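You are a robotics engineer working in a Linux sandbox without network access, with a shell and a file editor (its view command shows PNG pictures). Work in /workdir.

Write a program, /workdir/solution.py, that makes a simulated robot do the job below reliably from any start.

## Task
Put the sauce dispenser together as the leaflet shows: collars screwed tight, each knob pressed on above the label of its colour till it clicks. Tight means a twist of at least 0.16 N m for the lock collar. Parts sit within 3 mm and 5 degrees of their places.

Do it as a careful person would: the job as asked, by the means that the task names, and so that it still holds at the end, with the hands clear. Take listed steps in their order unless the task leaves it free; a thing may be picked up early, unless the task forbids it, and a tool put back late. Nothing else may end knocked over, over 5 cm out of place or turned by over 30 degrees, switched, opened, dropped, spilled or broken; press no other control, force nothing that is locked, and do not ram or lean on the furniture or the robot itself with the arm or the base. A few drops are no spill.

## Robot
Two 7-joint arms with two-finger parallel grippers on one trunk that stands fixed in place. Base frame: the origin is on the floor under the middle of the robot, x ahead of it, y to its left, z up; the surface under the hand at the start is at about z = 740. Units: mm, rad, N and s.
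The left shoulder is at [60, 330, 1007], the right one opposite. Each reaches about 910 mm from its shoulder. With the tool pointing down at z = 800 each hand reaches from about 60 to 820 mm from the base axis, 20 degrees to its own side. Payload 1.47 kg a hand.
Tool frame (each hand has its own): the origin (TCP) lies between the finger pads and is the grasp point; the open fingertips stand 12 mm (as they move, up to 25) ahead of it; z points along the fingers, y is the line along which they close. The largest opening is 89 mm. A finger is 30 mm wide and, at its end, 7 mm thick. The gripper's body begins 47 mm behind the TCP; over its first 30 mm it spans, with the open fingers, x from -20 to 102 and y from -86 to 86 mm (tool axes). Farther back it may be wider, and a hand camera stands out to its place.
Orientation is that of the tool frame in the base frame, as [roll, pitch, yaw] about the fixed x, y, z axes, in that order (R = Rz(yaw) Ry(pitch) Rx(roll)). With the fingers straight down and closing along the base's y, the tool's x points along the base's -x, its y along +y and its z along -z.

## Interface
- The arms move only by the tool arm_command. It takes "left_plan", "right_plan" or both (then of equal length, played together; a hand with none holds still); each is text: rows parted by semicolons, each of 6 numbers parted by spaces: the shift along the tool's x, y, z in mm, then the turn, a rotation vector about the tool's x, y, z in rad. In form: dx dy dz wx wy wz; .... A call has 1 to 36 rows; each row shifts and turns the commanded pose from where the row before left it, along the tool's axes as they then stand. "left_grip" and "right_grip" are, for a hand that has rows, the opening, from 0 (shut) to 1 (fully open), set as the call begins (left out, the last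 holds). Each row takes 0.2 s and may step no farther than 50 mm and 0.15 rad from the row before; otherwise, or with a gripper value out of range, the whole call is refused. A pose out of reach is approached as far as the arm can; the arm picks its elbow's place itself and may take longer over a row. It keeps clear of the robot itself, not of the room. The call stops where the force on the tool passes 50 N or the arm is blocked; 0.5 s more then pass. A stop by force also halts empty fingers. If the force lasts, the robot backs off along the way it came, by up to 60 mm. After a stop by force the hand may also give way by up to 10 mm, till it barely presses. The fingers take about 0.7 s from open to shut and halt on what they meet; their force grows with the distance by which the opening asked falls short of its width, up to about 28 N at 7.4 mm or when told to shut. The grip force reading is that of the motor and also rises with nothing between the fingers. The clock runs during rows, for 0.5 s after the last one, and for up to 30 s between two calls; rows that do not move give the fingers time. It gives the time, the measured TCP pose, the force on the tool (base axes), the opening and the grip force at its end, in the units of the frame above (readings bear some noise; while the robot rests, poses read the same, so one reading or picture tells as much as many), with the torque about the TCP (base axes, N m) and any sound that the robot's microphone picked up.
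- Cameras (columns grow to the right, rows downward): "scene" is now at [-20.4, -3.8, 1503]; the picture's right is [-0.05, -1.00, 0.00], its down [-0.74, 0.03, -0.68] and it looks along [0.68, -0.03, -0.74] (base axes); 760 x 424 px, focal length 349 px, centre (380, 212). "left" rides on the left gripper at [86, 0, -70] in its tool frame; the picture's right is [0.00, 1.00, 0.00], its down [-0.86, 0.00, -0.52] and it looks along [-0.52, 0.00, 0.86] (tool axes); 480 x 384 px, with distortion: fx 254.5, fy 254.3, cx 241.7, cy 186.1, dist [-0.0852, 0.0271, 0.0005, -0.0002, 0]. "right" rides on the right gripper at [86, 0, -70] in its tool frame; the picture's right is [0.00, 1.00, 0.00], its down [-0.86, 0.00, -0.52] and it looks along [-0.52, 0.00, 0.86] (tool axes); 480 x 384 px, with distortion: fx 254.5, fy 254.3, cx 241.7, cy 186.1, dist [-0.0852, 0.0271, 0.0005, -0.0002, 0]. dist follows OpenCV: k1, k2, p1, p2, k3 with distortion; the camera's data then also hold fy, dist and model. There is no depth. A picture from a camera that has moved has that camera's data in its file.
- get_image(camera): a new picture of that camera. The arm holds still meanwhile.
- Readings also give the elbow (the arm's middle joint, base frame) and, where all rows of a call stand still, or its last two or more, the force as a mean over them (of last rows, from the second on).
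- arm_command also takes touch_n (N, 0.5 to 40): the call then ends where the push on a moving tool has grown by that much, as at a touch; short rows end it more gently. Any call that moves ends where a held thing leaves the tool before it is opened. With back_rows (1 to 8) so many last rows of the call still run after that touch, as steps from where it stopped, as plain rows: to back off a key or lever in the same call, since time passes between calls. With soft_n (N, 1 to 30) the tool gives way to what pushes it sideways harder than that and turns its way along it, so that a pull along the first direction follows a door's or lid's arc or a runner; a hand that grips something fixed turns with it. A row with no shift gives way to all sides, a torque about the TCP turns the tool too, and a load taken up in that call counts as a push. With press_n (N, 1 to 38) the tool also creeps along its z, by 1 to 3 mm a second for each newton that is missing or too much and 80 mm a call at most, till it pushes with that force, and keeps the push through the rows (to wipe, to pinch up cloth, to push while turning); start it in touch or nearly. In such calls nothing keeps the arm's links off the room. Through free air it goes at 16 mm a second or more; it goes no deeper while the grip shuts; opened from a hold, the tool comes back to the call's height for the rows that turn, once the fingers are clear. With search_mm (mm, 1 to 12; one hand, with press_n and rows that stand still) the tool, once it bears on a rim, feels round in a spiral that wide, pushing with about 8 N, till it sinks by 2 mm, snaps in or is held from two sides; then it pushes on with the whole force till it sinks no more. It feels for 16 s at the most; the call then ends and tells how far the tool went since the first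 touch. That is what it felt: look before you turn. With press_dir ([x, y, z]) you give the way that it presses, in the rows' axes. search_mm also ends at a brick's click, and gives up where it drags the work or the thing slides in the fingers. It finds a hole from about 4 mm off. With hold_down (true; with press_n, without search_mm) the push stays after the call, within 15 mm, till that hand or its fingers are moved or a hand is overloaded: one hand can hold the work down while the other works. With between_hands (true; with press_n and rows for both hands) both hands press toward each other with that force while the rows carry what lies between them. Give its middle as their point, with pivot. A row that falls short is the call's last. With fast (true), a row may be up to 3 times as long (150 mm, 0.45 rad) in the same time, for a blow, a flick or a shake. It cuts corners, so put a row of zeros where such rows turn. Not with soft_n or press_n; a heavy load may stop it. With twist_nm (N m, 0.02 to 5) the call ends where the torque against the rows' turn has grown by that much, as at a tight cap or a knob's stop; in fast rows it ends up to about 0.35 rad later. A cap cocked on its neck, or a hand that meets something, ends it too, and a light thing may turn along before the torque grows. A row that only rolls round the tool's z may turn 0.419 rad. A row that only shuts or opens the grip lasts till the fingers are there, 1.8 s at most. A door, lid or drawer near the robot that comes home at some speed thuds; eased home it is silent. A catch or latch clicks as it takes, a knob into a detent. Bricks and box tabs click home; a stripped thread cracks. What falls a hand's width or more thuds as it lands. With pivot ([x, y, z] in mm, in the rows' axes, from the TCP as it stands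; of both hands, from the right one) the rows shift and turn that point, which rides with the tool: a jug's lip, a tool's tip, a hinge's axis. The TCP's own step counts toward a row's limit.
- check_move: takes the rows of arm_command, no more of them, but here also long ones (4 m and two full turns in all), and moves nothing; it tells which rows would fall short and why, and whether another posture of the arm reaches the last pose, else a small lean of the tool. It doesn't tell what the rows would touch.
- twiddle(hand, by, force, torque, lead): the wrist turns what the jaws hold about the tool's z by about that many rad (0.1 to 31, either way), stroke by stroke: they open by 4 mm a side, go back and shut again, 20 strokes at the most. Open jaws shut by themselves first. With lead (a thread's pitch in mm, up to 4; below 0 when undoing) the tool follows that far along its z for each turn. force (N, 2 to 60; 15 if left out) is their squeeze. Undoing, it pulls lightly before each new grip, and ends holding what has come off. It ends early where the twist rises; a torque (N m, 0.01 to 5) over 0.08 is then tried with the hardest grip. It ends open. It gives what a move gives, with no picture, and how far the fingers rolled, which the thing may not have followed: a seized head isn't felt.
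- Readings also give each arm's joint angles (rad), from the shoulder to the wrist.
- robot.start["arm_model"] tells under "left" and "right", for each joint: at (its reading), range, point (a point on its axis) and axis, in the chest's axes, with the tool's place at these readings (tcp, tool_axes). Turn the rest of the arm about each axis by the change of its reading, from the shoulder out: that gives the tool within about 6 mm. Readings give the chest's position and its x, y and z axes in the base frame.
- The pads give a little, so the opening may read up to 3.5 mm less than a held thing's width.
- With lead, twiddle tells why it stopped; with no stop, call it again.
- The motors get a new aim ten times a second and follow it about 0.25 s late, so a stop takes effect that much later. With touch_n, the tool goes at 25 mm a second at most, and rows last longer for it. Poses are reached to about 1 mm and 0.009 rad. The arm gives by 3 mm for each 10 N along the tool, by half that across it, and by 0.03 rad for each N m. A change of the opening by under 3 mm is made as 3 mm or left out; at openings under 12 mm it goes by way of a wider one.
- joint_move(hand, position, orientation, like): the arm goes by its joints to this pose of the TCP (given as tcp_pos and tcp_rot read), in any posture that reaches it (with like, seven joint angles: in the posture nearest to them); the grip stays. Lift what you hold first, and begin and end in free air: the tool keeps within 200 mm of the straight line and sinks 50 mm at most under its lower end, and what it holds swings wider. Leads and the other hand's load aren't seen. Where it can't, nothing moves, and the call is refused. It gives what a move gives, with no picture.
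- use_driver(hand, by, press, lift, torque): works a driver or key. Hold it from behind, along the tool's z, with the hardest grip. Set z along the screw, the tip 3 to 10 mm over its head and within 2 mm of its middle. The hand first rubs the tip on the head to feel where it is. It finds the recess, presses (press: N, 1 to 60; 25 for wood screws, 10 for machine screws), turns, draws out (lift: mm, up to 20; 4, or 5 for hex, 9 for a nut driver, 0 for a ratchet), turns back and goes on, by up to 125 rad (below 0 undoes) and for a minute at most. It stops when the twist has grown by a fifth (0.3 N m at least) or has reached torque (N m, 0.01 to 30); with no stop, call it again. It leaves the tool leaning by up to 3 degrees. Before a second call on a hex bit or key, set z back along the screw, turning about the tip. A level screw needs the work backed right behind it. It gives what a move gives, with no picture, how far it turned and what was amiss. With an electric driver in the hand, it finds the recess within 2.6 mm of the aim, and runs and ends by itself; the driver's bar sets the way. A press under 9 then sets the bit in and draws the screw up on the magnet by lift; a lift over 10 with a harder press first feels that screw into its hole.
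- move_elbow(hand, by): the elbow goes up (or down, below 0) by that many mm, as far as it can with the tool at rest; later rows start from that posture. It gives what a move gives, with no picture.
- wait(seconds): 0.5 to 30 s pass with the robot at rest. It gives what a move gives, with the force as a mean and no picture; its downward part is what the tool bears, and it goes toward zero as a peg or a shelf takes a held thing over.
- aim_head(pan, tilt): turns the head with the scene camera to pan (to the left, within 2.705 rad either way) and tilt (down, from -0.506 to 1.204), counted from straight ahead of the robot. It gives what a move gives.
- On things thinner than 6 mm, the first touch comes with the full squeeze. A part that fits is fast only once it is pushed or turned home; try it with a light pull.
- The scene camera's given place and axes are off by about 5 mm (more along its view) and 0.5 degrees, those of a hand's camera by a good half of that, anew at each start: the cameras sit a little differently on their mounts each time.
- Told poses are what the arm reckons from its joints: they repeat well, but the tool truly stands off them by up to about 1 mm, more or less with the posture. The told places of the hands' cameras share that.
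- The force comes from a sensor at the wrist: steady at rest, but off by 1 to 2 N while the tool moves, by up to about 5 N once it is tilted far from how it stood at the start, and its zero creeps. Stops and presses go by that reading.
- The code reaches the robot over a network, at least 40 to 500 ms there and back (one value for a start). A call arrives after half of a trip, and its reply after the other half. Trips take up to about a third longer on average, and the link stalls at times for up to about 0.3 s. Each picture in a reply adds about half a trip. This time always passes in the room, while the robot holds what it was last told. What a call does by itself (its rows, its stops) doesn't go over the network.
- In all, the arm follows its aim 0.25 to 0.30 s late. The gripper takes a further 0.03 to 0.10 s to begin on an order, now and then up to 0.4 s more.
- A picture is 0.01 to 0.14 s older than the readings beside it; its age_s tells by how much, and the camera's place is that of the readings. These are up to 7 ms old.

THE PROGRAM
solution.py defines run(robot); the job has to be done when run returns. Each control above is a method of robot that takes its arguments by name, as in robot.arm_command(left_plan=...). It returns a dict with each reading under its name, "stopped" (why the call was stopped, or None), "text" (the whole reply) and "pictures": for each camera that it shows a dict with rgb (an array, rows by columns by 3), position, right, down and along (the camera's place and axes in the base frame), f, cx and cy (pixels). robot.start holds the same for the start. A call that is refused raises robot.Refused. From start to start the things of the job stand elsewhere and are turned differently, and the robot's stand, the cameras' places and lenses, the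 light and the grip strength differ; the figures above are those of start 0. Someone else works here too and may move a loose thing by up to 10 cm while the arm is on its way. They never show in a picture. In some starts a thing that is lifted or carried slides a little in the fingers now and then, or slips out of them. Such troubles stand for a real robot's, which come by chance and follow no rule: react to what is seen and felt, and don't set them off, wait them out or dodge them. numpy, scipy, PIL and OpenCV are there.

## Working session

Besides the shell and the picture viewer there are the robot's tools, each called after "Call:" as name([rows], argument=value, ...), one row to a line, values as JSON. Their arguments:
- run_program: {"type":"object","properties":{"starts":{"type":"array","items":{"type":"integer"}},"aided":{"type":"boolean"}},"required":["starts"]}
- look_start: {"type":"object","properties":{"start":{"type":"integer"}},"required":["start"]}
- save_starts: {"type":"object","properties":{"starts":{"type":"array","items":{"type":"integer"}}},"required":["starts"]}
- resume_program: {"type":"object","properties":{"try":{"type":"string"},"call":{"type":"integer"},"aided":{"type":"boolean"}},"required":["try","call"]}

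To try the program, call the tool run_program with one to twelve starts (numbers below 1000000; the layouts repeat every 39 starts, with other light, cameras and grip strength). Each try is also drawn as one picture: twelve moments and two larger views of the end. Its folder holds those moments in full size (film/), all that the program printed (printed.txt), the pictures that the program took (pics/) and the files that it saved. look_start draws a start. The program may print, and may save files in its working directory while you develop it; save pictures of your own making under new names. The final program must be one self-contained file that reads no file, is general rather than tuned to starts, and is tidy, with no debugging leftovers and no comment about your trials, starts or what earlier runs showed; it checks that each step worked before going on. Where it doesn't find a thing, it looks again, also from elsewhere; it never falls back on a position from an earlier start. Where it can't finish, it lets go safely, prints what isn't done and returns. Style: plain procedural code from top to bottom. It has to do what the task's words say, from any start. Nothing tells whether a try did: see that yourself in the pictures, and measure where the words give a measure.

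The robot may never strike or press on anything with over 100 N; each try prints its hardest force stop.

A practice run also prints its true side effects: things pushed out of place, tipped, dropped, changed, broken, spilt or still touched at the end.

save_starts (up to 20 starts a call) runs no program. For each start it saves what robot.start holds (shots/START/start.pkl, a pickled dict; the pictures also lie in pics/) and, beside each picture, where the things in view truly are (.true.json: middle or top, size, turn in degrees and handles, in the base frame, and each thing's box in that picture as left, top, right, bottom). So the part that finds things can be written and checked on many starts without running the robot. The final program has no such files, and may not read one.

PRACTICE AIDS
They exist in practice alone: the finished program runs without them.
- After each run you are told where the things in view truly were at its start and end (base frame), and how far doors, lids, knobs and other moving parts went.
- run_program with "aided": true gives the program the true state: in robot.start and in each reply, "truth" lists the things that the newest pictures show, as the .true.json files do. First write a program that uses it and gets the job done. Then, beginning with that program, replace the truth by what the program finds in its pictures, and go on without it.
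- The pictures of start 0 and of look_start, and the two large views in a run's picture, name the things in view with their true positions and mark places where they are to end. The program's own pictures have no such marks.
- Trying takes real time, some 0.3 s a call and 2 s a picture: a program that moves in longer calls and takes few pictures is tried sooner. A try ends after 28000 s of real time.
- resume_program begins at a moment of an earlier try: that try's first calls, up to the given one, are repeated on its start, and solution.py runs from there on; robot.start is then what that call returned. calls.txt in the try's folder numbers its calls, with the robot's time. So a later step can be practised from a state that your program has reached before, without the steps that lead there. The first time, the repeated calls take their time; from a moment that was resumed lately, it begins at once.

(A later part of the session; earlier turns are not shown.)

```bash
cd /workdir; cat src/d_see.py src/e_find.py
```

```text
# ---------------------------------------------------------------- measuring in pictures

def project(view, points):
    """Pixels of points given in the base frame."""
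    local = place(view["to_camera"], points)
    depth = np.maximum(local[..., 2], 1.0)
    x, y = np.clip(local[..., 0] / depth, -3, 3), np.clip(local[..., 1] / depth, -3, 3)
    k1, k2, p1, p2, k3 = view["dist"]
    r2 = x * x + y * y
    gain = 1 + r2 * (k1 + r2 * (k2 + r2 * k3))
    u = x * gain + 2 * p1 * x * y + p2 * (r2 + 2 * x * x)
    v = y * gain + p1 * (r2 + 2 * y * y) + 2 * p2 * x * y
    return np.stack([view["f"] * u + view["cx"], view["fy"] * v + view["cy"]], -1)


def sample(image, pixels, method=cv2.INTER_LINEAR):
    grid = pixels.astype(np.float32).reshape(len(pixels), -1, 2)
    values = cv2.remap(image, grid[..., 0], grid[..., 1], method, borderMode=cv2.BORDER_CONSTANT)
    return values.reshape(pixels.shape[:-1] + image.shape[2:])


def blurred(values, sigma):
    return cv2.GaussianBlur(values.astype(np.float32), (0, 0), sigma)


def make_view(picture, tool, width, mount):
    """A picture with its camera's place, and a mask of where the gripper does not hide the scene."""
    camera = tool @ mount
    view = {key: picture[key] for key in ("f", "fy", "cx", "cy", "dist", "rgb")}
    view.update(smooth=blurred(picture["rgb"], 0.6), tool=tool, width=width,
                eye=camera[:3, 3], to_camera=np.linalg.inv(camera))
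    clear = np.zeros(picture["rgb"].shape[:2], np.uint8)
    clear[3:-18, 3:-3] = 1
    for box in hand_boxes(width)[:8]:
        pixels = project(view, place(tool, box_points(box, 15)))
        cv2.fillConvexPoly(clear, cv2.convexHull(np.round(pixels).astype(np.int32)), 0)
    view["clear"] = cv2.erode(clear, None)
    return view


def shows(view, points):
    return sample(view["clear"], project(view, points), cv2.INTER_NEAREST) > 0


def outline(shape, pose, view, others=()):
    """The visible edges of a model: points and tangents in the base frame."""
    edges = shape["edges"]
    eye = place(np.linalg.inv(pose), view["eye"])
    across = np.cross(edges[:, 3:6], eye - edges[:, :3])
    reach = np.linalg.norm(across, axis=1, keepdims=True) + 1e-6
    sine = np.minimum(edges[:, 6:] / reach, 0.99)
    towards = np.cross(across, edges[:, 3:6]) / reach
    middle = edges[:, :3] + towards * edges[:, 6:] * sine
    offset = across / reach * edges[:, 6:] * np.sqrt(1 - sine ** 2)
    rods = edges[:, 6] > 0
    points = np.vstack([middle + offset, (middle - offset)[rods]])
    tangents = np.vstack([edges[:, 3:6], edges[rods, 3:6]])
    rays = unit(eye - points)
    keep = np.linalg.norm(np.cross(tangents, rays), axis=1) > 0.15
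    along = points[:, None] + rays[:, None] * (np.arange(1, 26) ** 1.5)[:, None]
    keep &= distance_to(shape["solids"], along).min(1) > -0.3
    for other_solids, other_pose in list(others) + ([view["load"]] if "load" in view else []):
        keep &= distance_to(other_solids, place(np.linalg.inv(other_pose) @ pose, along)).min(1) > -0.3
    points, tangents = place(pose, points[keep]), tangents[keep] @ pose[:3, :3].T
    if len(points):
        keep = shows(view, points)
        points, tangents = points[keep], tangents[keep]
    return points, tangents


def edge_matches(shape, pose, pivot, view, span, others=()):
    """For each outline point: how its pixel moves with steps of a pivot frame, and the picture's edges across it.

    The edges come as offsets in pixels and strengths from 0 to 1.
    """
    points, tangents = outline(shape, pose, view, others)
    if len(points) == 0:
        return np.zeros((0, 6)), np.zeros((0, 5)), np.zeros((0, 5))
    pixels = project(view, points)
    along = unit(project(view, points + 0.05 * tangents) - pixels)
    normal = along[:, ::-1] * (1, -1)
    slopes = np.stack([((project(view, points + 0.05 * axis) - pixels) * normal).sum(1) / 0.05
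                       for axis in np.eye(3)], 1)
    jacobian = np.hstack([slopes @ pivot[:3, :3], np.cross(points - pivot[:3, 3], slopes) @ pivot[:3, :3]])
    offsets = np.arange(-span - 1.5, span + 1.6, 0.5)
    across = pixels[:, None] + normal[:, None] * offsets[:, None]
    before, here, after = (sample(view["smooth"], across + along[:, None] * d, cv2.INTER_CUBIC) for d in (-1, 0, 1))
    mean = (before + here + after) / 3
    rise = np.linalg.norm(mean[:, 2:] - mean[:, :-2], axis=2)
    drift = np.linalg.norm(after - before, axis=2)[:, 2:-2] / 2
    low, mid, high = rise[:, :-2], rise[:, 1:-1], rise[:, 2:]
    peak = (mid > low) & (mid >= high) & (sample(view["clear"], across[:, 2:-2], cv2.INTER_NEAREST) > 0)
    strength = peak * mid ** 2 / (mid ** 2 + 6 * drift ** 2 + 7.0 ** 2)
    place_of = offsets[2:-2] + 0.25 * (high - low) / np.maximum(2 * mid - low - high, 1e-6) * peak
    best = np.argsort(-strength, 1)[:, :5]
    return jacobian, np.take_along_axis(place_of, best, 1), np.take_along_axis(strength, best, 1)


def agreement(matches, steps, blur):
    """For each pose step, the summed strength of the edges that the outline then lies on."""
    jacobian, offsets, strengths = matches
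    misses = offsets - (steps @ jacobian.T)[..., None]
    return (strengths * np.exp(-0.5 * (misses / blur) ** 2)).max(-1).sum(-1)


def fit(shape, start, views, spread, span=6, others=(), pivot=None):
    """Refine a pose, which may be off by about `spread` in each of the six steps along the pivot's (or its own) axes.

    Returns the pose and the share of its visible outline that lies on edges of the pictures.
    """
    spread = np.maximum(np.array(spread, float), 1e-5)
    random = np.random.default_rng(0)
    first = pivot = start if pivot is None else pivot
    inner = np.linalg.inv(pivot) @ start
    for search in (True, False, False):
        found = [edge_matches(shape, pivot @ inner, pivot, view, span if search else 3, others) for view in views]
        matches = jacobian, offsets, strengths = [np.vstack(part) for part in zip(*found)]
        if len(jacobian) < 12:
            return start, 0.0
        step = np.zeros(6)
        if search:
            few = [part[::1 + len(jacobian) // 300] for part in matches]
            scatter = spread
            for blur in (span / 4 + 0.5, span / 6 + 0.6, span / 10 + 0.7, 0.9):
                steps = np.vstack([step, step + scatter * random.standard_normal((250, 6))])
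                merit = agreement(few, steps, blur) / len(few[0]) - 0.006 * ((steps / spread) ** 2).sum(1)
                elite = steps[np.argsort(-merit)[:12]]
                step, scatter = elite[0], np.sqrt(((elite - elite[0]) ** 2).mean(0))
        so_far = step_between(first, pivot)
        for blur in (1.0, 0.9, 0.8, 0.7, 0.6, 0.6):
            misses = offsets - (jacobian @ step)[:, None]
            weights = strengths * np.exp(-0.5 * (misses / blur) ** 2)
            weights /= weights.sum(1, keepdims=True) + 0.3
            normal = (jacobian.T * weights.sum(1)) @ jacobian + np.diag(spread ** -2)
            pull = jacobian.T @ (weights * misses).sum(1) - (so_far + step) / spread ** 2
            step = step + np.linalg.solve(normal, pull)
        pivot = pivot @ motion(step)
    return pivot @ inner, float(agreement(matches, step, 0.8)) / len(jacobian)


# ---------------------------------------------------------------- finding things in many pictures

NOMINAL_MOUNT = motion([86, 0, -70, 0, -0.5435, 0]) @ frame((0, 0, 0), np.pi / 2)
CELL = 2.0
AREA = (330, 900, -620, 620)
BODY_AREA = (400, 860, -300, 300)
LEVELS = {"barrel": (111,), "spring": (39,), "plunger": (11, 95), "collar": (17,)}


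def calibrate(views):
    """The camera's true place on the gripper, from where the fingers show in its views."""
    width = views[0]["width"]
    views = [make_view(view, np.eye(4), width, NOMINAL_MOUNT) for view in views]
    for view in views:
        view["clear"][:] = 1
    pose, quality = fit(finger_model(width), np.eye(4), views, [3, 3, 3, 0.004, 0.004, 0.004], span=20)
    return np.linalg.inv(pose) @ NOMINAL_MOUNT, quality


def grid(area, z):
    x, y = np.meshgrid(np.arange(area[0], area[1], CELL), np.arange(area[2], area[3], CELL), indexing="ij")
    return np.stack([x, y, np.full_like(x, z)], -1)


def view_weight(view, points):
    """How well a view shows points: best from straight above, not at all where they are hidden."""
    return cv2.erode(shows(view, points).astype(np.uint8), None) * unit(view["eye"] - points)[..., 2] ** 4


def level_mean(views, images, points):
    """The mean of one image for each view, laid on the points of a level."""
    weights = [view_weight(view, points) for view in views]
    total = sum(weight * sample(image, project(view, points)) for view, image, weight in zip(views, images, weights))
    return (total / (sum(weights) + 0.15)).astype(np.float32)


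def level_edges(views, points):
    """The mean edge direction, as a doubled angle, of the views laid on the points of a level."""
    edges, cover = 0j, 0.2
    for view in views:
        flat, weight = sample(view["smooth"], project(view, points)), view_weight(view, points)
        slope = cv2.Sobel(flat, -1, 0, 1, scale=0.125) + 1j * cv2.Sobel(flat, -1, 1, 0, scale=0.125)
        doubled = (slope ** 2).sum(-1)
        edges, cover = edges + weight * doubled / (np.abs(doubled) + 8.0 ** 2), cover + weight
    return edges / cover


def template(shape, pose, z):
    """The model's edges near one level as seen from above, as a filter for that level's edges."""
    edges = shape["edges"]
    points, tangents = place(pose, edges[:, :3]), edges[:, 3:6] @ pose[:3, :3].T
    keep = (np.abs(points[:, 2] - z) < 6.5) & (np.abs(tangents[:, 2]) < 0.5)
    normal = 1j * (tangents[keep, 0] + 1j * tangents[keep, 1])
    spots = points[keep, 0] + 1j * points[keep, 1]
    spots = np.r_[spots + normal * edges[keep, 6], spots - normal * edges[keep, 6]] / CELL
    size = int(np.abs(spots).max()) + 2
    kernel = np.zeros((2 * size + 1, 2 * size + 1), complex)
    cells = np.round(spots.real).astype(int) + size, np.round(spots.imag).astype(int) + size
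    np.add.at(kernel, cells, np.tile(normal ** 2, 2) / len(spots))
    return kernel


def peaks(responses, area, poses, count):
    """The strongest local maxima of response maps, one map for each of some poses at the origin."""
    best, which = np.max(responses, 0), np.argmax(responses, 0)
    cells = np.argwhere((best == cv2.dilate(best, np.ones((9, 9), np.uint8))) & (best > 0.05))
    cells = cells[np.argsort(-best[tuple(cells.T)])[:count]]
    return [(frame((area[0] + CELL * i, area[2] + CELL * j, 0)) @ poses[which[i, j]], float(best[i, j]))
            for i, j in cells]


def edge_peaks(shape, views, area, poses, levels, count):
    """Where a model, in one of some poses at the origin, matches the edges on some levels best."""
    responses = np.zeros((len(poses),) + grid(area, 0).shape[:2], np.float32)
    for z in levels:
        edges = level_edges(views, grid(area, z))
        real, imag = blurred(edges.real, 0.6), blurred(edges.imag, 0.6)
        for response, pose in zip(responses, poses):
            kernel = template(shape, pose, z)
            response += cv2.filter2D(real, -1, kernel.real, borderType=cv2.BORDER_CONSTANT)
            response += cv2.filter2D(imag, -1, kernel.imag, borderType=cv2.BORDER_CONSTANT)
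    return [pose for pose, _ in peaks(responses, area, poses, count)]


def patch_peaks(views, images, area, foot, level, radius, count):
    """Where the images are high on a disc and low round it."""
    distance = CELL * np.hypot(*np.mgrid[-16:17, -16:17])
    inside, around = distance < radius - 1.5, (distance > radius + 3) & (distance < radius + 10)
    mean = level_mean(views, images, grid(area, foot + level))
    response = cv2.filter2D(mean, -1, inside / inside.sum() - around / around.sum())
    return peaks([response], area, [frame((0, 0, foot))], count)


def mottling(view):
    """How much fine detail other than straight edges there is about each pixel, as on a mirror ball."""
    light = blurred(np.log(view["rgb"].mean(-1) + 30), 0.8)
    xx, yy, xy = (cv2.Sobel(light, -1, *order) for order in ((2, 0), (0, 2), (1, 1)))
    detail = blurred(np.abs(np.abs(xx + yy) / 2 - np.hypot((xx - yy) / 2, xy)), 1.2)
    return np.log(np.maximum(detail / np.median(detail), 1))


def tint(view, colour):
    """How red or how yellow each pixel is, from 0 to about 0.7."""
    red, green, blue = np.moveaxis(view["smooth"], -1, 0)
    lead = red - green - np.abs(green - blue) if colour == "red" else green - blue - 0.7 * np.abs(red - green)
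    return np.maximum(lead / (red + 25), 0)


def best_views(views, point, count=4):
    """The few views that see a point best."""
    cross = point + np.array([[0, 0, 0], [12, 0, 0], [-12, 0, 0], [0, 12, 0], [0, -12, 0]])
    merit = [shows(view, cross).mean() / np.sum((view["eye"] - point) ** 2) for view in views]
    return [views[i] for i in np.argsort(merit)[::-1][:count] if merit[i] > 0]


def find_flat(shape, views, area, foot, level):
    """The best match of a big level outline that may be turned any way: its pose and quality."""
    poses = [frame((0, 0, foot), yaw) for yaw in np.arange(0, np.pi, 0.035)]
    found = [fit(shape, pose, views, [2, 2, 0.5, 0, 0, 0.02], span=4)
             for pose in edge_peaks(shape, views, area, poses, [foot + level], 2)]
    return max(found, key=lambda match: match[1], default=(None, 0.0))


def spout_way(pose, views):
    """A lid's pose, or that pose turned half round, whichever shows the spout."""
    ways = [pose, pose @ frame((0, 0, 0), np.pi)]
    return max(ways, key=lambda way: fit(MODELS["spout"], way, views, [0.5, 0.5, 0.5, 0, 0, 0], span=3)[1])


def find_clutter(views):
    """For each cell of the table, how far off the nearest big coloured thing is: a tub or basket, not a part."""
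    coloured = [(np.ptp(view["smooth"], axis=-1) > 0.38 * view["smooth"].max(-1)).astype(np.float32) for view in views]
    disc = cv2.getStructuringElement(cv2.MORPH_ELLIPSE, (27, 27))
    taken = 0
    for z, least in ((10, 1), (40, 2), (80, 2), (120, 2)):
        points = grid(AREA, TABLE + z)
        seen = [shows(view, points) for view in views]
        votes = sum(ok * sample(image, project(view, points)) for view, image, ok in zip(views, coloured, seen))
        solid = ((sum(seen) >= least) & (votes > 0.8 * sum(seen))).astype(np.uint8)
        taken = taken | cv2.morphologyEx(cv2.morphologyEx(solid, cv2.MORPH_CLOSE, None), cv2.MORPH_OPEN, disc)
    return CELL * cv2.distanceTransform(1 - taken, cv2.DIST_L2, 5)


def clutter_gap(points):
    cells = (points[..., 1::-1] - (AREA[2], AREA[0])) / CELL
    return sample(JOB["clutter"], np.clip(cells, 0, np.array(JOB["clutter"].shape[::-1]) - 1))


def read_labels(views, body):
    """The body's pose with its labels on its -y side, the x of each colour's well, and how plain that was."""
    tints = {colour: [tint(view, colour) for view in views] for colour in ("red", "yellow")}
    readings = []
    for turn in (0, np.pi):
        pose = body @ frame((0, 0, 0), turn)
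        for red_x in (-60, 60):
            wells, seen = {"red": red_x, "yellow": -red_x}, []
            for colour, x in wells.items():
                points = place(pose, box_points((x - 36, x + 36, -69, -69, 32, 58), 4))
                facing = [unit(view["eye"] - points) @ -pose[:3, 1] for view in views]
                weights = [shows(view, points) * np.maximum(f - 0.1, 0) for view, f in zip(views, facing)]
                total = sum(weight @ sample(image, project(view, points))
                            for view, image, weight in zip(views, tints[colour], weights))
                seen.append(total / (np.sum(weights) + 5))
            readings.append((sum(seen), pose, wells))
    readings.sort(key=lambda reading: -reading[0])
    return readings[0][1], readings[0][2], readings[0][0] - readings[1][0]


def holder_pose(hand, kind):
    inward, ahead = HOLDERS[kind][:2]
    return JOB["things"][hand, "tray"] @ frame((SIDE[hand] * inward, ahead, 0))


def floor_under(point):
    """The height of the table or of a tray's floor at a point."""
    trays = [JOB["things"][hand, "tray"] for hand in SIDE]
    on_tray = any((np.abs(place(np.linalg.inv(tray), point)[:2]) < (107, 137)).all() for tray in trays)
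    return TABLE + TRAY_FLOOR * on_tray


def is_free(point, own):
    """Whether a part could stand here, with all other things where they are."""
    low = np.array([[point[0], point[1], TABLE + 1]])
    for key, pose in JOB["things"].items():
        if key != own and key[1] != "tray" and pose[2, 3] < TABLE + 10:
            solids = MODELS["lid"]["solids"] if key[1] == "lid" else hull_of(key[1])
            if distance_to(solids, place(np.linalg.inv(pose), low) * (1, 1, 0) + (0, 0, 6))[0] < 4:
                return False
    return clutter_gap(low)[0] > 3 and place(np.linalg.inv(station()), low)[0, 0] < 160


def station():
    """The frame midway between the trays, with x toward the leaflet behind them."""
    return frame(np.mean([JOB["things"][hand, "tray"][:3, 3] for hand in SIDE], 0))


def hull_of(kind):
    return HULLS.get(kind, MODELS[kind]["solids"])


def on_floor(pose):
    return frame((pose[0, 3], pose[1, 3], floor_under(pose[:3, 3])), yaw_of(pose))


def ball_candidates(hand, views, area):
    """A tray's corners and rings look mottled too; the ball's own ring is tried after any clear find."""
    lookalikes = [(holder_pose(h, kind)[:2, 3], HOLDERS[kind][2] + 3) for h in SIDE for kind in HOLDERS]
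    lookalikes += [(corner[:2], 5) for h in SIDE
                   for corner in place(JOB["things"][h, "tray"], box_points((-103.5, 103.5, -133, 133, 0, 0)))]
    found = [(on_floor(pose), merit / 4)
             for pose, merit in patch_peaks(views, [mottling(view) for view in views], area, TABLE + 2, 8, 8, 60)
             if all(np.linalg.norm(pose[:2, 3] - spot) > radius for spot, radius in lookalikes)]
    return found + [(holder_pose(hand, "ball") @ frame((0, 0, TRAY_FLOOR + 2)), 0.31)]


def standing_candidates(hand, kind, views, area):
    """Poses at which a part seems to stand upright, each with a merit; over 0.35 is a likely one."""
    shape = MODELS[kind]
    if kind == "lid":
        pose, quality = find_flat(shape, views, area, TABLE + 2, 12)
        return [] if pose is None else [(on_floor(spout_way(pose, views)), quality)]
    if kind == "ball":
        return ball_candidates(hand, views, area)
    if kind == "knob":
        images = [tint(view, JOB["colour"][hand]) for view in views]
        starts = [pose for pose, merit in patch_peaks(views, images, area, TABLE + 2, 17, 18, 6) if merit > 0.2]
    else:
        starts = edge_peaks(shape, views, area, [frame((0, 0, TABLE + 2))], np.add(LEVELS[kind], TABLE + 2), 8)
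    found = []
    for start in starts:
        near = best_views(views, place(start, (0, 0, 15)))
        if near and is_free(start[:3, 3], (hand, kind)):
            turns = np.arange(4) * np.pi / 8 if kind == "barrel" else [0]
            spread = [2, 2, 0.5, 0, 0, 0.15 if kind == "barrel" else 0]
            matches = [fit(shape, on_floor(start) @ frame((0, 0, 0), turn), near, spread, span=4) for turn in turns]
            pose, quality = max(matches, key=lambda match: match[1])
            found.append((on_floor(pose), quality))
    return found


def side_area(hand, overlap):
    """The half of the table on a hand's side, and a strip of the other half."""
    return AREA[:2] + tuple(sorted((station()[1, 3] - overlap * SIDE[hand], AREA[3] * SIDE[hand])))


def find_part(hand, kind, views, area):
    """The likeliest pose of a loose part, or None. Places where it was sought in vain count for less."""
    found = [(pose, merit * 0.6 ** sum(np.linalg.norm(pose[:2, 3] - spot) < 8 for spot in JOB["misses"][hand, kind]))
             for pose, merit in standing_candidates(hand, kind, views, area) if is_free(pose[:3, 3], (hand, kind))]
    pose, merit = max(found, key=lambda match: match[1], default=(None, 0.0))
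    return pose if merit > (0.2 if kind == "ball" else 0.33) else None


def knob_colours(views):
    """Which hand's side each knob lies on."""
    where = {}
    for colour in ("red", "yellow"):
        images = [tint(view, colour) for view in views]
        spots = [pose for pose, merit in patch_peaks(views, images, AREA, TABLE + 2, 17, 18, 8)
                 if merit > 0.2 and is_free(pose[:3, 3], None)]
        where[colour] = spots[0][1, 3] if spots else station()[1, 3]
    return dict(zip(SIDE, sorted(where, key=where.get, reverse=True)))


def find_everything(views):
    """Fill in where the dispenser, the trays and the parts are. Returns whether dispenser and trays were found."""
    things, both = JOB["things"], views["left"] + views["right"]
    things.clear()
    JOB["clutter"] = find_clutter(both)
    body, quality = find_flat(MODELS["body"], both, BODY_AREA, TABLE, 88)
    if quality < 0.3:
        return False
    things["", "body"] = frame((body[0, 3], body[1, 3], TABLE), yaw_of(body))
    for hand, side in SIDE.items():
        area = AREA[:2] + tuple(sorted((body[1, 3], AREA[3] * side)))
        tray, quality = find_flat(MODELS["tray"], views[hand], area, TABLE, 9)
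        if quality < 0.25:
            return False
        things[hand, "tray"] = frame((tray[0, 3], tray[1, 3], TABLE), wrap(yaw_of(tray) + np.pi / 2, np.pi) - np.pi / 2)
    JOB["colour"] = knob_colours(both)
    for kind in ("lid", "barrel", "knob", "collar", "spring", "plunger", "ball"):
        for hand in SIDE:
            pose = find_part(hand, kind, views[hand], side_area(hand, 20))
            if pose is not None:
                things[hand, kind] = pose
    return True
```

```bash
cd /workdir; cat src/f_move.py
```

```text
# ---------------------------------------------------------------- moving

POINTING_DOWN = np.diag([1.0, -1.0, -1.0, 1.0])
MOST_TWIST = 2.85
CLUTTER_TOP = TABLE + 150


def command(name, **arguments):
    JOB["reading"] = getattr(JOB["robot"], name)(**arguments)
    JOB["heard"] += str(JOB["reading"].get("heard") or "")
    return JOB["reading"]


def reading(hand, name):
    return JOB["reading"]["%s_%s" % (hand, name)]


def tool_of(hand):
    pose = frame(reading(hand, "tcp_pos"))
    pose[:3, :3] = Rotation.from_euler("xyz", reading(hand, "tcp_rot")).as_matrix()
    return pose


def tool_pose(position, heading, lean=0.0, roll=0.0):
    """Fingers down, the camera on the side of `heading`; a lean swings the fingers toward that side."""
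    pose = frame(position)
    pose[:3, :3] = Rotation.from_euler("ZYX", [heading, -lean, roll]).as_matrix()
    return pose @ POINTING_DOWN


def camera_pose(position, heading, lean):
    """The tool pose that puts the hand's camera at a position."""
    return tool_pose(position, heading, lean) @ frame((-86, 0, 70))


def shoulder(hand):
    return np.array([60.0, 330.0 * SIDE[hand], 1007.0])


def bearing(hand, point):
    return np.arctan2(point[1] - shoulder(hand)[1], point[0] - shoulder(hand)[0])


def pose_numbers(hand, pose):
    """Position, heading, lean and roll; the heading lies within half a turn of the way the arm points."""
    heading, pitch, roll = Rotation.from_matrix((pose @ POINTING_DOWN)[:3, :3]).as_euler("ZYX")
    ahead = bearing(hand, pose[:3, 3])
    return np.r_[pose[:3, 3], ahead + wrap(heading - ahead), -pitch, roll]


def twist_of(hand, pose):
    return pose_numbers(hand, pose)[3] - bearing(hand, pose[:3, 3])


def spare_reach(hand, pose):
    """How much farther the arm could stretch at a pose; below 0 it is out of reach."""
    to_wrist = place(pose, (0, 0, -247)) - shoulder(hand)
    along = to_wrist @ pose[:3, 2]
    return 640 - np.hypot(along, np.linalg.norm(to_wrist - along * pose[:3, 2]) - 76)


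def raised(pose, by):
    return frame((0, 0, by)) @ pose


def at_height(pose, z):
    return raised(pose, z - pose[2, 3])


def row_count(hand, start, goal, pace):
    change = pose_numbers(hand, goal) - pose_numbers(hand, start)
    return int(np.ceil(1.35 * max(np.linalg.norm(change[:3]) / pace, np.abs(change[3:]).sum() / 0.14, 0.5)))


def rows_between(hand, start, goal, count):
    """Rows that ease from one pose to another."""
    first, last = pose_numbers(hand, start), pose_numbers(hand, goal)
    speeds = np.minimum(np.minimum(np.arange(count) + 0.6, count - 0.4 - np.arange(count)), max(0.2 * count, 0.6))
    poses = [start] + [tool_pose(n[:3], *n[3:]) for n in first + np.outer(speeds.cumsum() / speeds.sum(), last - first)]
    return [step_between(a, b) for a, b in zip(poses, poses[1:])]


def plan_text(rows):
    return "; ".join(" ".join("%.4f" % value for value in row) for row in rows)


def play(hand, rows, opening=None, **options):
    """Run rows on one arm, in as many calls as they need. Returns why the arm was stopped, or None."""
    if opening is not None:
        options[hand + "_grip"] = float(np.clip(opening / 88.9, 0, 1))
    for first in range(0, len(rows), 36):
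        stopped = command("arm_command", **{hand + "_plan": plan_text(rows[first:first + 36])}, **options)["stopped"]
        check_grip(hand)
        if stopped:
            return stopped
    return None


def check_grip(hand):
    if hand in JOB["held"] and abs(reading(hand, "width") - PARTS[JOB["held"][hand][0]]["width"]) > 4:
        kind, held = JOB["held"].pop(hand)
        JOB["lost"][hand] = tool_of(hand) @ held
        raise Trouble("the %s slipped out of the fingers" % kind)


def move(hand, *poses, pace=46, opening=None):
    """Move through some poses in free air. After a push the arm's aim may be a little off: that is made up for."""
    for goals in (poses, poses[-1:]):
        rows, start = [], tool_of(hand)
        for goal in goals:
            rows += rows_between(hand, start, goal, row_count(hand, start, goal, pace))
            start = goal
        stopped = play(hand, rows, opening)
        miss = step_between(tool_of(hand), poses[-1])
        miss = max(np.linalg.norm(miss[:3]), 150 * np.linalg.norm(miss[3:]))
        if stopped or not 4 < miss < 35:
            break
    if stopped or miss > 10:
        raise Trouble("the arm did not get where it was sent: %s" % (stopped or "out of reach"))


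def shift_rows(hand, shift, step):
    """Rows of at most some length that shift the tool by a vector of the base frame."""
    count = int(np.ceil(np.linalg.norm(shift) / step))
    return [np.r_[np.array(shift) @ tool_of(hand)[:3, :3] / count, 0, 0, 0] for _ in range(count)]


def feel_down(hand, quickly, slowly=0.0, force=4):
    """Lower the tool, the last stretch slowly, and stop at a touch. Returns whether something was touched."""
    rows = shift_rows(hand, (0, 0, -max(quickly, 0)), 4.8) + shift_rows(hand, (0, 0, -slowly), 1.2)
    return bool(play(hand, rows, touch_n=force))


def lift(hand, by, pace=20):
    move(hand, raised(tool_of(hand), by), pace=pace)


def align(hand, goal, point):
    """Go to a pose, and correct till a point that rides with the tool is right over its place."""
    move(hand, goal, pace=12)
    for _ in range(3):
        miss = (place(goal, point) - place(tool_of(hand), point)) * (1, 1, 0)
        if np.linalg.norm(miss) < 0.4:
            break
        play(hand, shift_rows(hand, 0.55 * miss - (0, 0, 0.5), 10))


def grip(hand, opening):
    play(hand, [np.zeros(6)] * 2, opening)
    return reading(hand, "width")


def look(hand):
    picture = JOB["robot"].get_image(camera=hand)["pictures"][hand]
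    return make_view(picture, tool_of(hand), reading(hand, "width"), JOB["mount"][hand])


def obstacles(skip=()):
    """Everything on the table as pairs of solids and pose."""
    found = [(hull_of(key[1]), pose) for key, pose in JOB["things"].items() if key not in skip]
    found += [([(radius, 0, height)], holder_pose(hand, kind)) for hand in SIDE
              for kind, (_, _, radius, height) in HOLDERS.items()]
    leaflet = [(165 + 32 * i, 400, -220, 220, 0, 88 * (i + 1)) for i in range(3)]
    return found + [(leaflet, station())]


def clearance(points, things):
    """How near some points come to the things or the clutter."""
    gap = np.hypot(clutter_gap(points), np.maximum(points[:, 2] - CLUTTER_TOP, 0)).min()
    for solids, pose in things:
        gap = min(gap, distance_to(solids, place(np.linalg.inv(pose), points)).min())
    return gap


def near_to(things, point, reach):
    return [(solids, pose) for solids, pose in things
            if distance_to(solids, place(np.linalg.inv(pose), [(point[0], point[1], pose[2, 3])]))[0] < reach]


def load_points(hand, opening):
    """Points all over the gripper and what it holds, in the tool frame."""
    points = hand_points(opening)
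    if hand in JOB["held"]:
        kind, held = JOB["held"][hand]
        boxes = [s if len(s) == 6 else (-s[0], s[0], -s[0], s[0], s[1], s[2]) for s in hull_of(kind)]
        points += [place(held, box_points(box, 12)) for box in boxes]
    return np.vstack(points)


def within_reach(hand, pose):
    """A pose, leant outward as far as the arm needs to reach it."""
    ahead = bearing(hand, pose[:3, 3])
    for lean in np.arange(0, 0.5, 0.03):
        leant = frame(pose[:3, 3]) @ motion([0, 0, 0, lean * np.sin(ahead), -lean * np.cos(ahead), 0])
        leant = leant @ frame(-pose[:3, 3]) @ pose
        if spare_reach(hand, leant) > 12:
            break
    return leant


def route(hand, goal, opening):
    """Poses that lead up, across at the lowest safe height, and down to a goal."""
    start = tool_of(hand)
    points = np.vstack([load_points(hand, width)[::2] for width in (reading(hand, "width"), opening)])
    things = obstacles()

    def crossing(z):
        return [within_reach(hand, at_height(end, z)) if z > end[2, 3] + 1 else end for end in (start, goal)]

    z = min(start[2, 3], goal[2, 3])
    change = pose_numbers(hand, goal) - pose_numbers(hand, start)
    for share in np.linspace(0, 1, 2 + int(np.linalg.norm(change[:2]) / 20 + abs(change[3]) / 0.25)):
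        near = near_to(things, start[:2, 3] + share * change[:2], 220)
        while z < 1120:
            first, last = (pose_numbers(hand, end) for end in crossing(z))
            numbers = first + share * (last - first)
            if clearance(place(at_height(tool_pose(numbers[:3], *numbers[3:]), z), points), near) > 14:
                break
            z += 6
    return crossing(z) + [goal]


def in_reach(hand, poses):
    rows, start = [], tool_of(hand)
    for goal in poses:
        rows += rows_between(hand, start, goal, min(row_count(hand, start, goal, 46), 9))
        start = goal
    return "every row is in reach" in JOB["robot"].check_move(**{hand + "_plan": plan_text(rows)})["text"]


def stops_to(hand, goal, opening=None):
    poses = route(hand, goal, opening or reading(hand, "width"))
    return [pose for pose, before in zip(poses, [tool_of(hand)] + poses) if abs(pose - before).max() > 0.02] or [goal]


def travel(hand, goal, opening=None, pace=46):
    """Go to a pose over everything that is in the way, with the other arm out of the way.

    The shoulder can wind itself up toward its stop as it goes; then the arm starts afresh from its parking posture.
    """
    other = "left" if hand == "right" else "right"
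    if tool_of(other)[1, 3] * SIDE[other] < 440:
        park(other)
    if in_reach(hand, stops_to(hand, goal, opening)):
        move(hand, *stops_to(hand, goal, opening), pace=pace, opening=opening)
        if reading(hand, "joint angles")[0] < 2.0:
            return
    park(hand)
    if not in_reach(hand, stops_to(hand, goal, opening)):
        raise Trouble("the way is out of reach")
    move(hand, *stops_to(hand, goal, opening), pace=pace, opening=opening)


def take_posture(hand, pose, joints):
    command("joint_move", hand=hand, position=pose[:3, 3].tolist(), like=joints,
            orientation=Rotation.from_matrix(pose[:3, :3]).as_euler("xyz").tolist())
    check_grip(hand)


def park(hand):
    """Hold a hand high and to the side, with the upper arm leaning forward."""
    pose = tool_pose((570, 470 * SIDE[hand], 1060), 0.0)
    move(hand, *stops_to(hand, pose))
    turn, lean = reading(hand, "joint angles")[:2]
    if lean < 0 or abs(turn) > 1.5:
        take_posture(hand, pose, [0.2, 0.3, -0.5, 1.5, 0.2, 1.4, -0.3])
```

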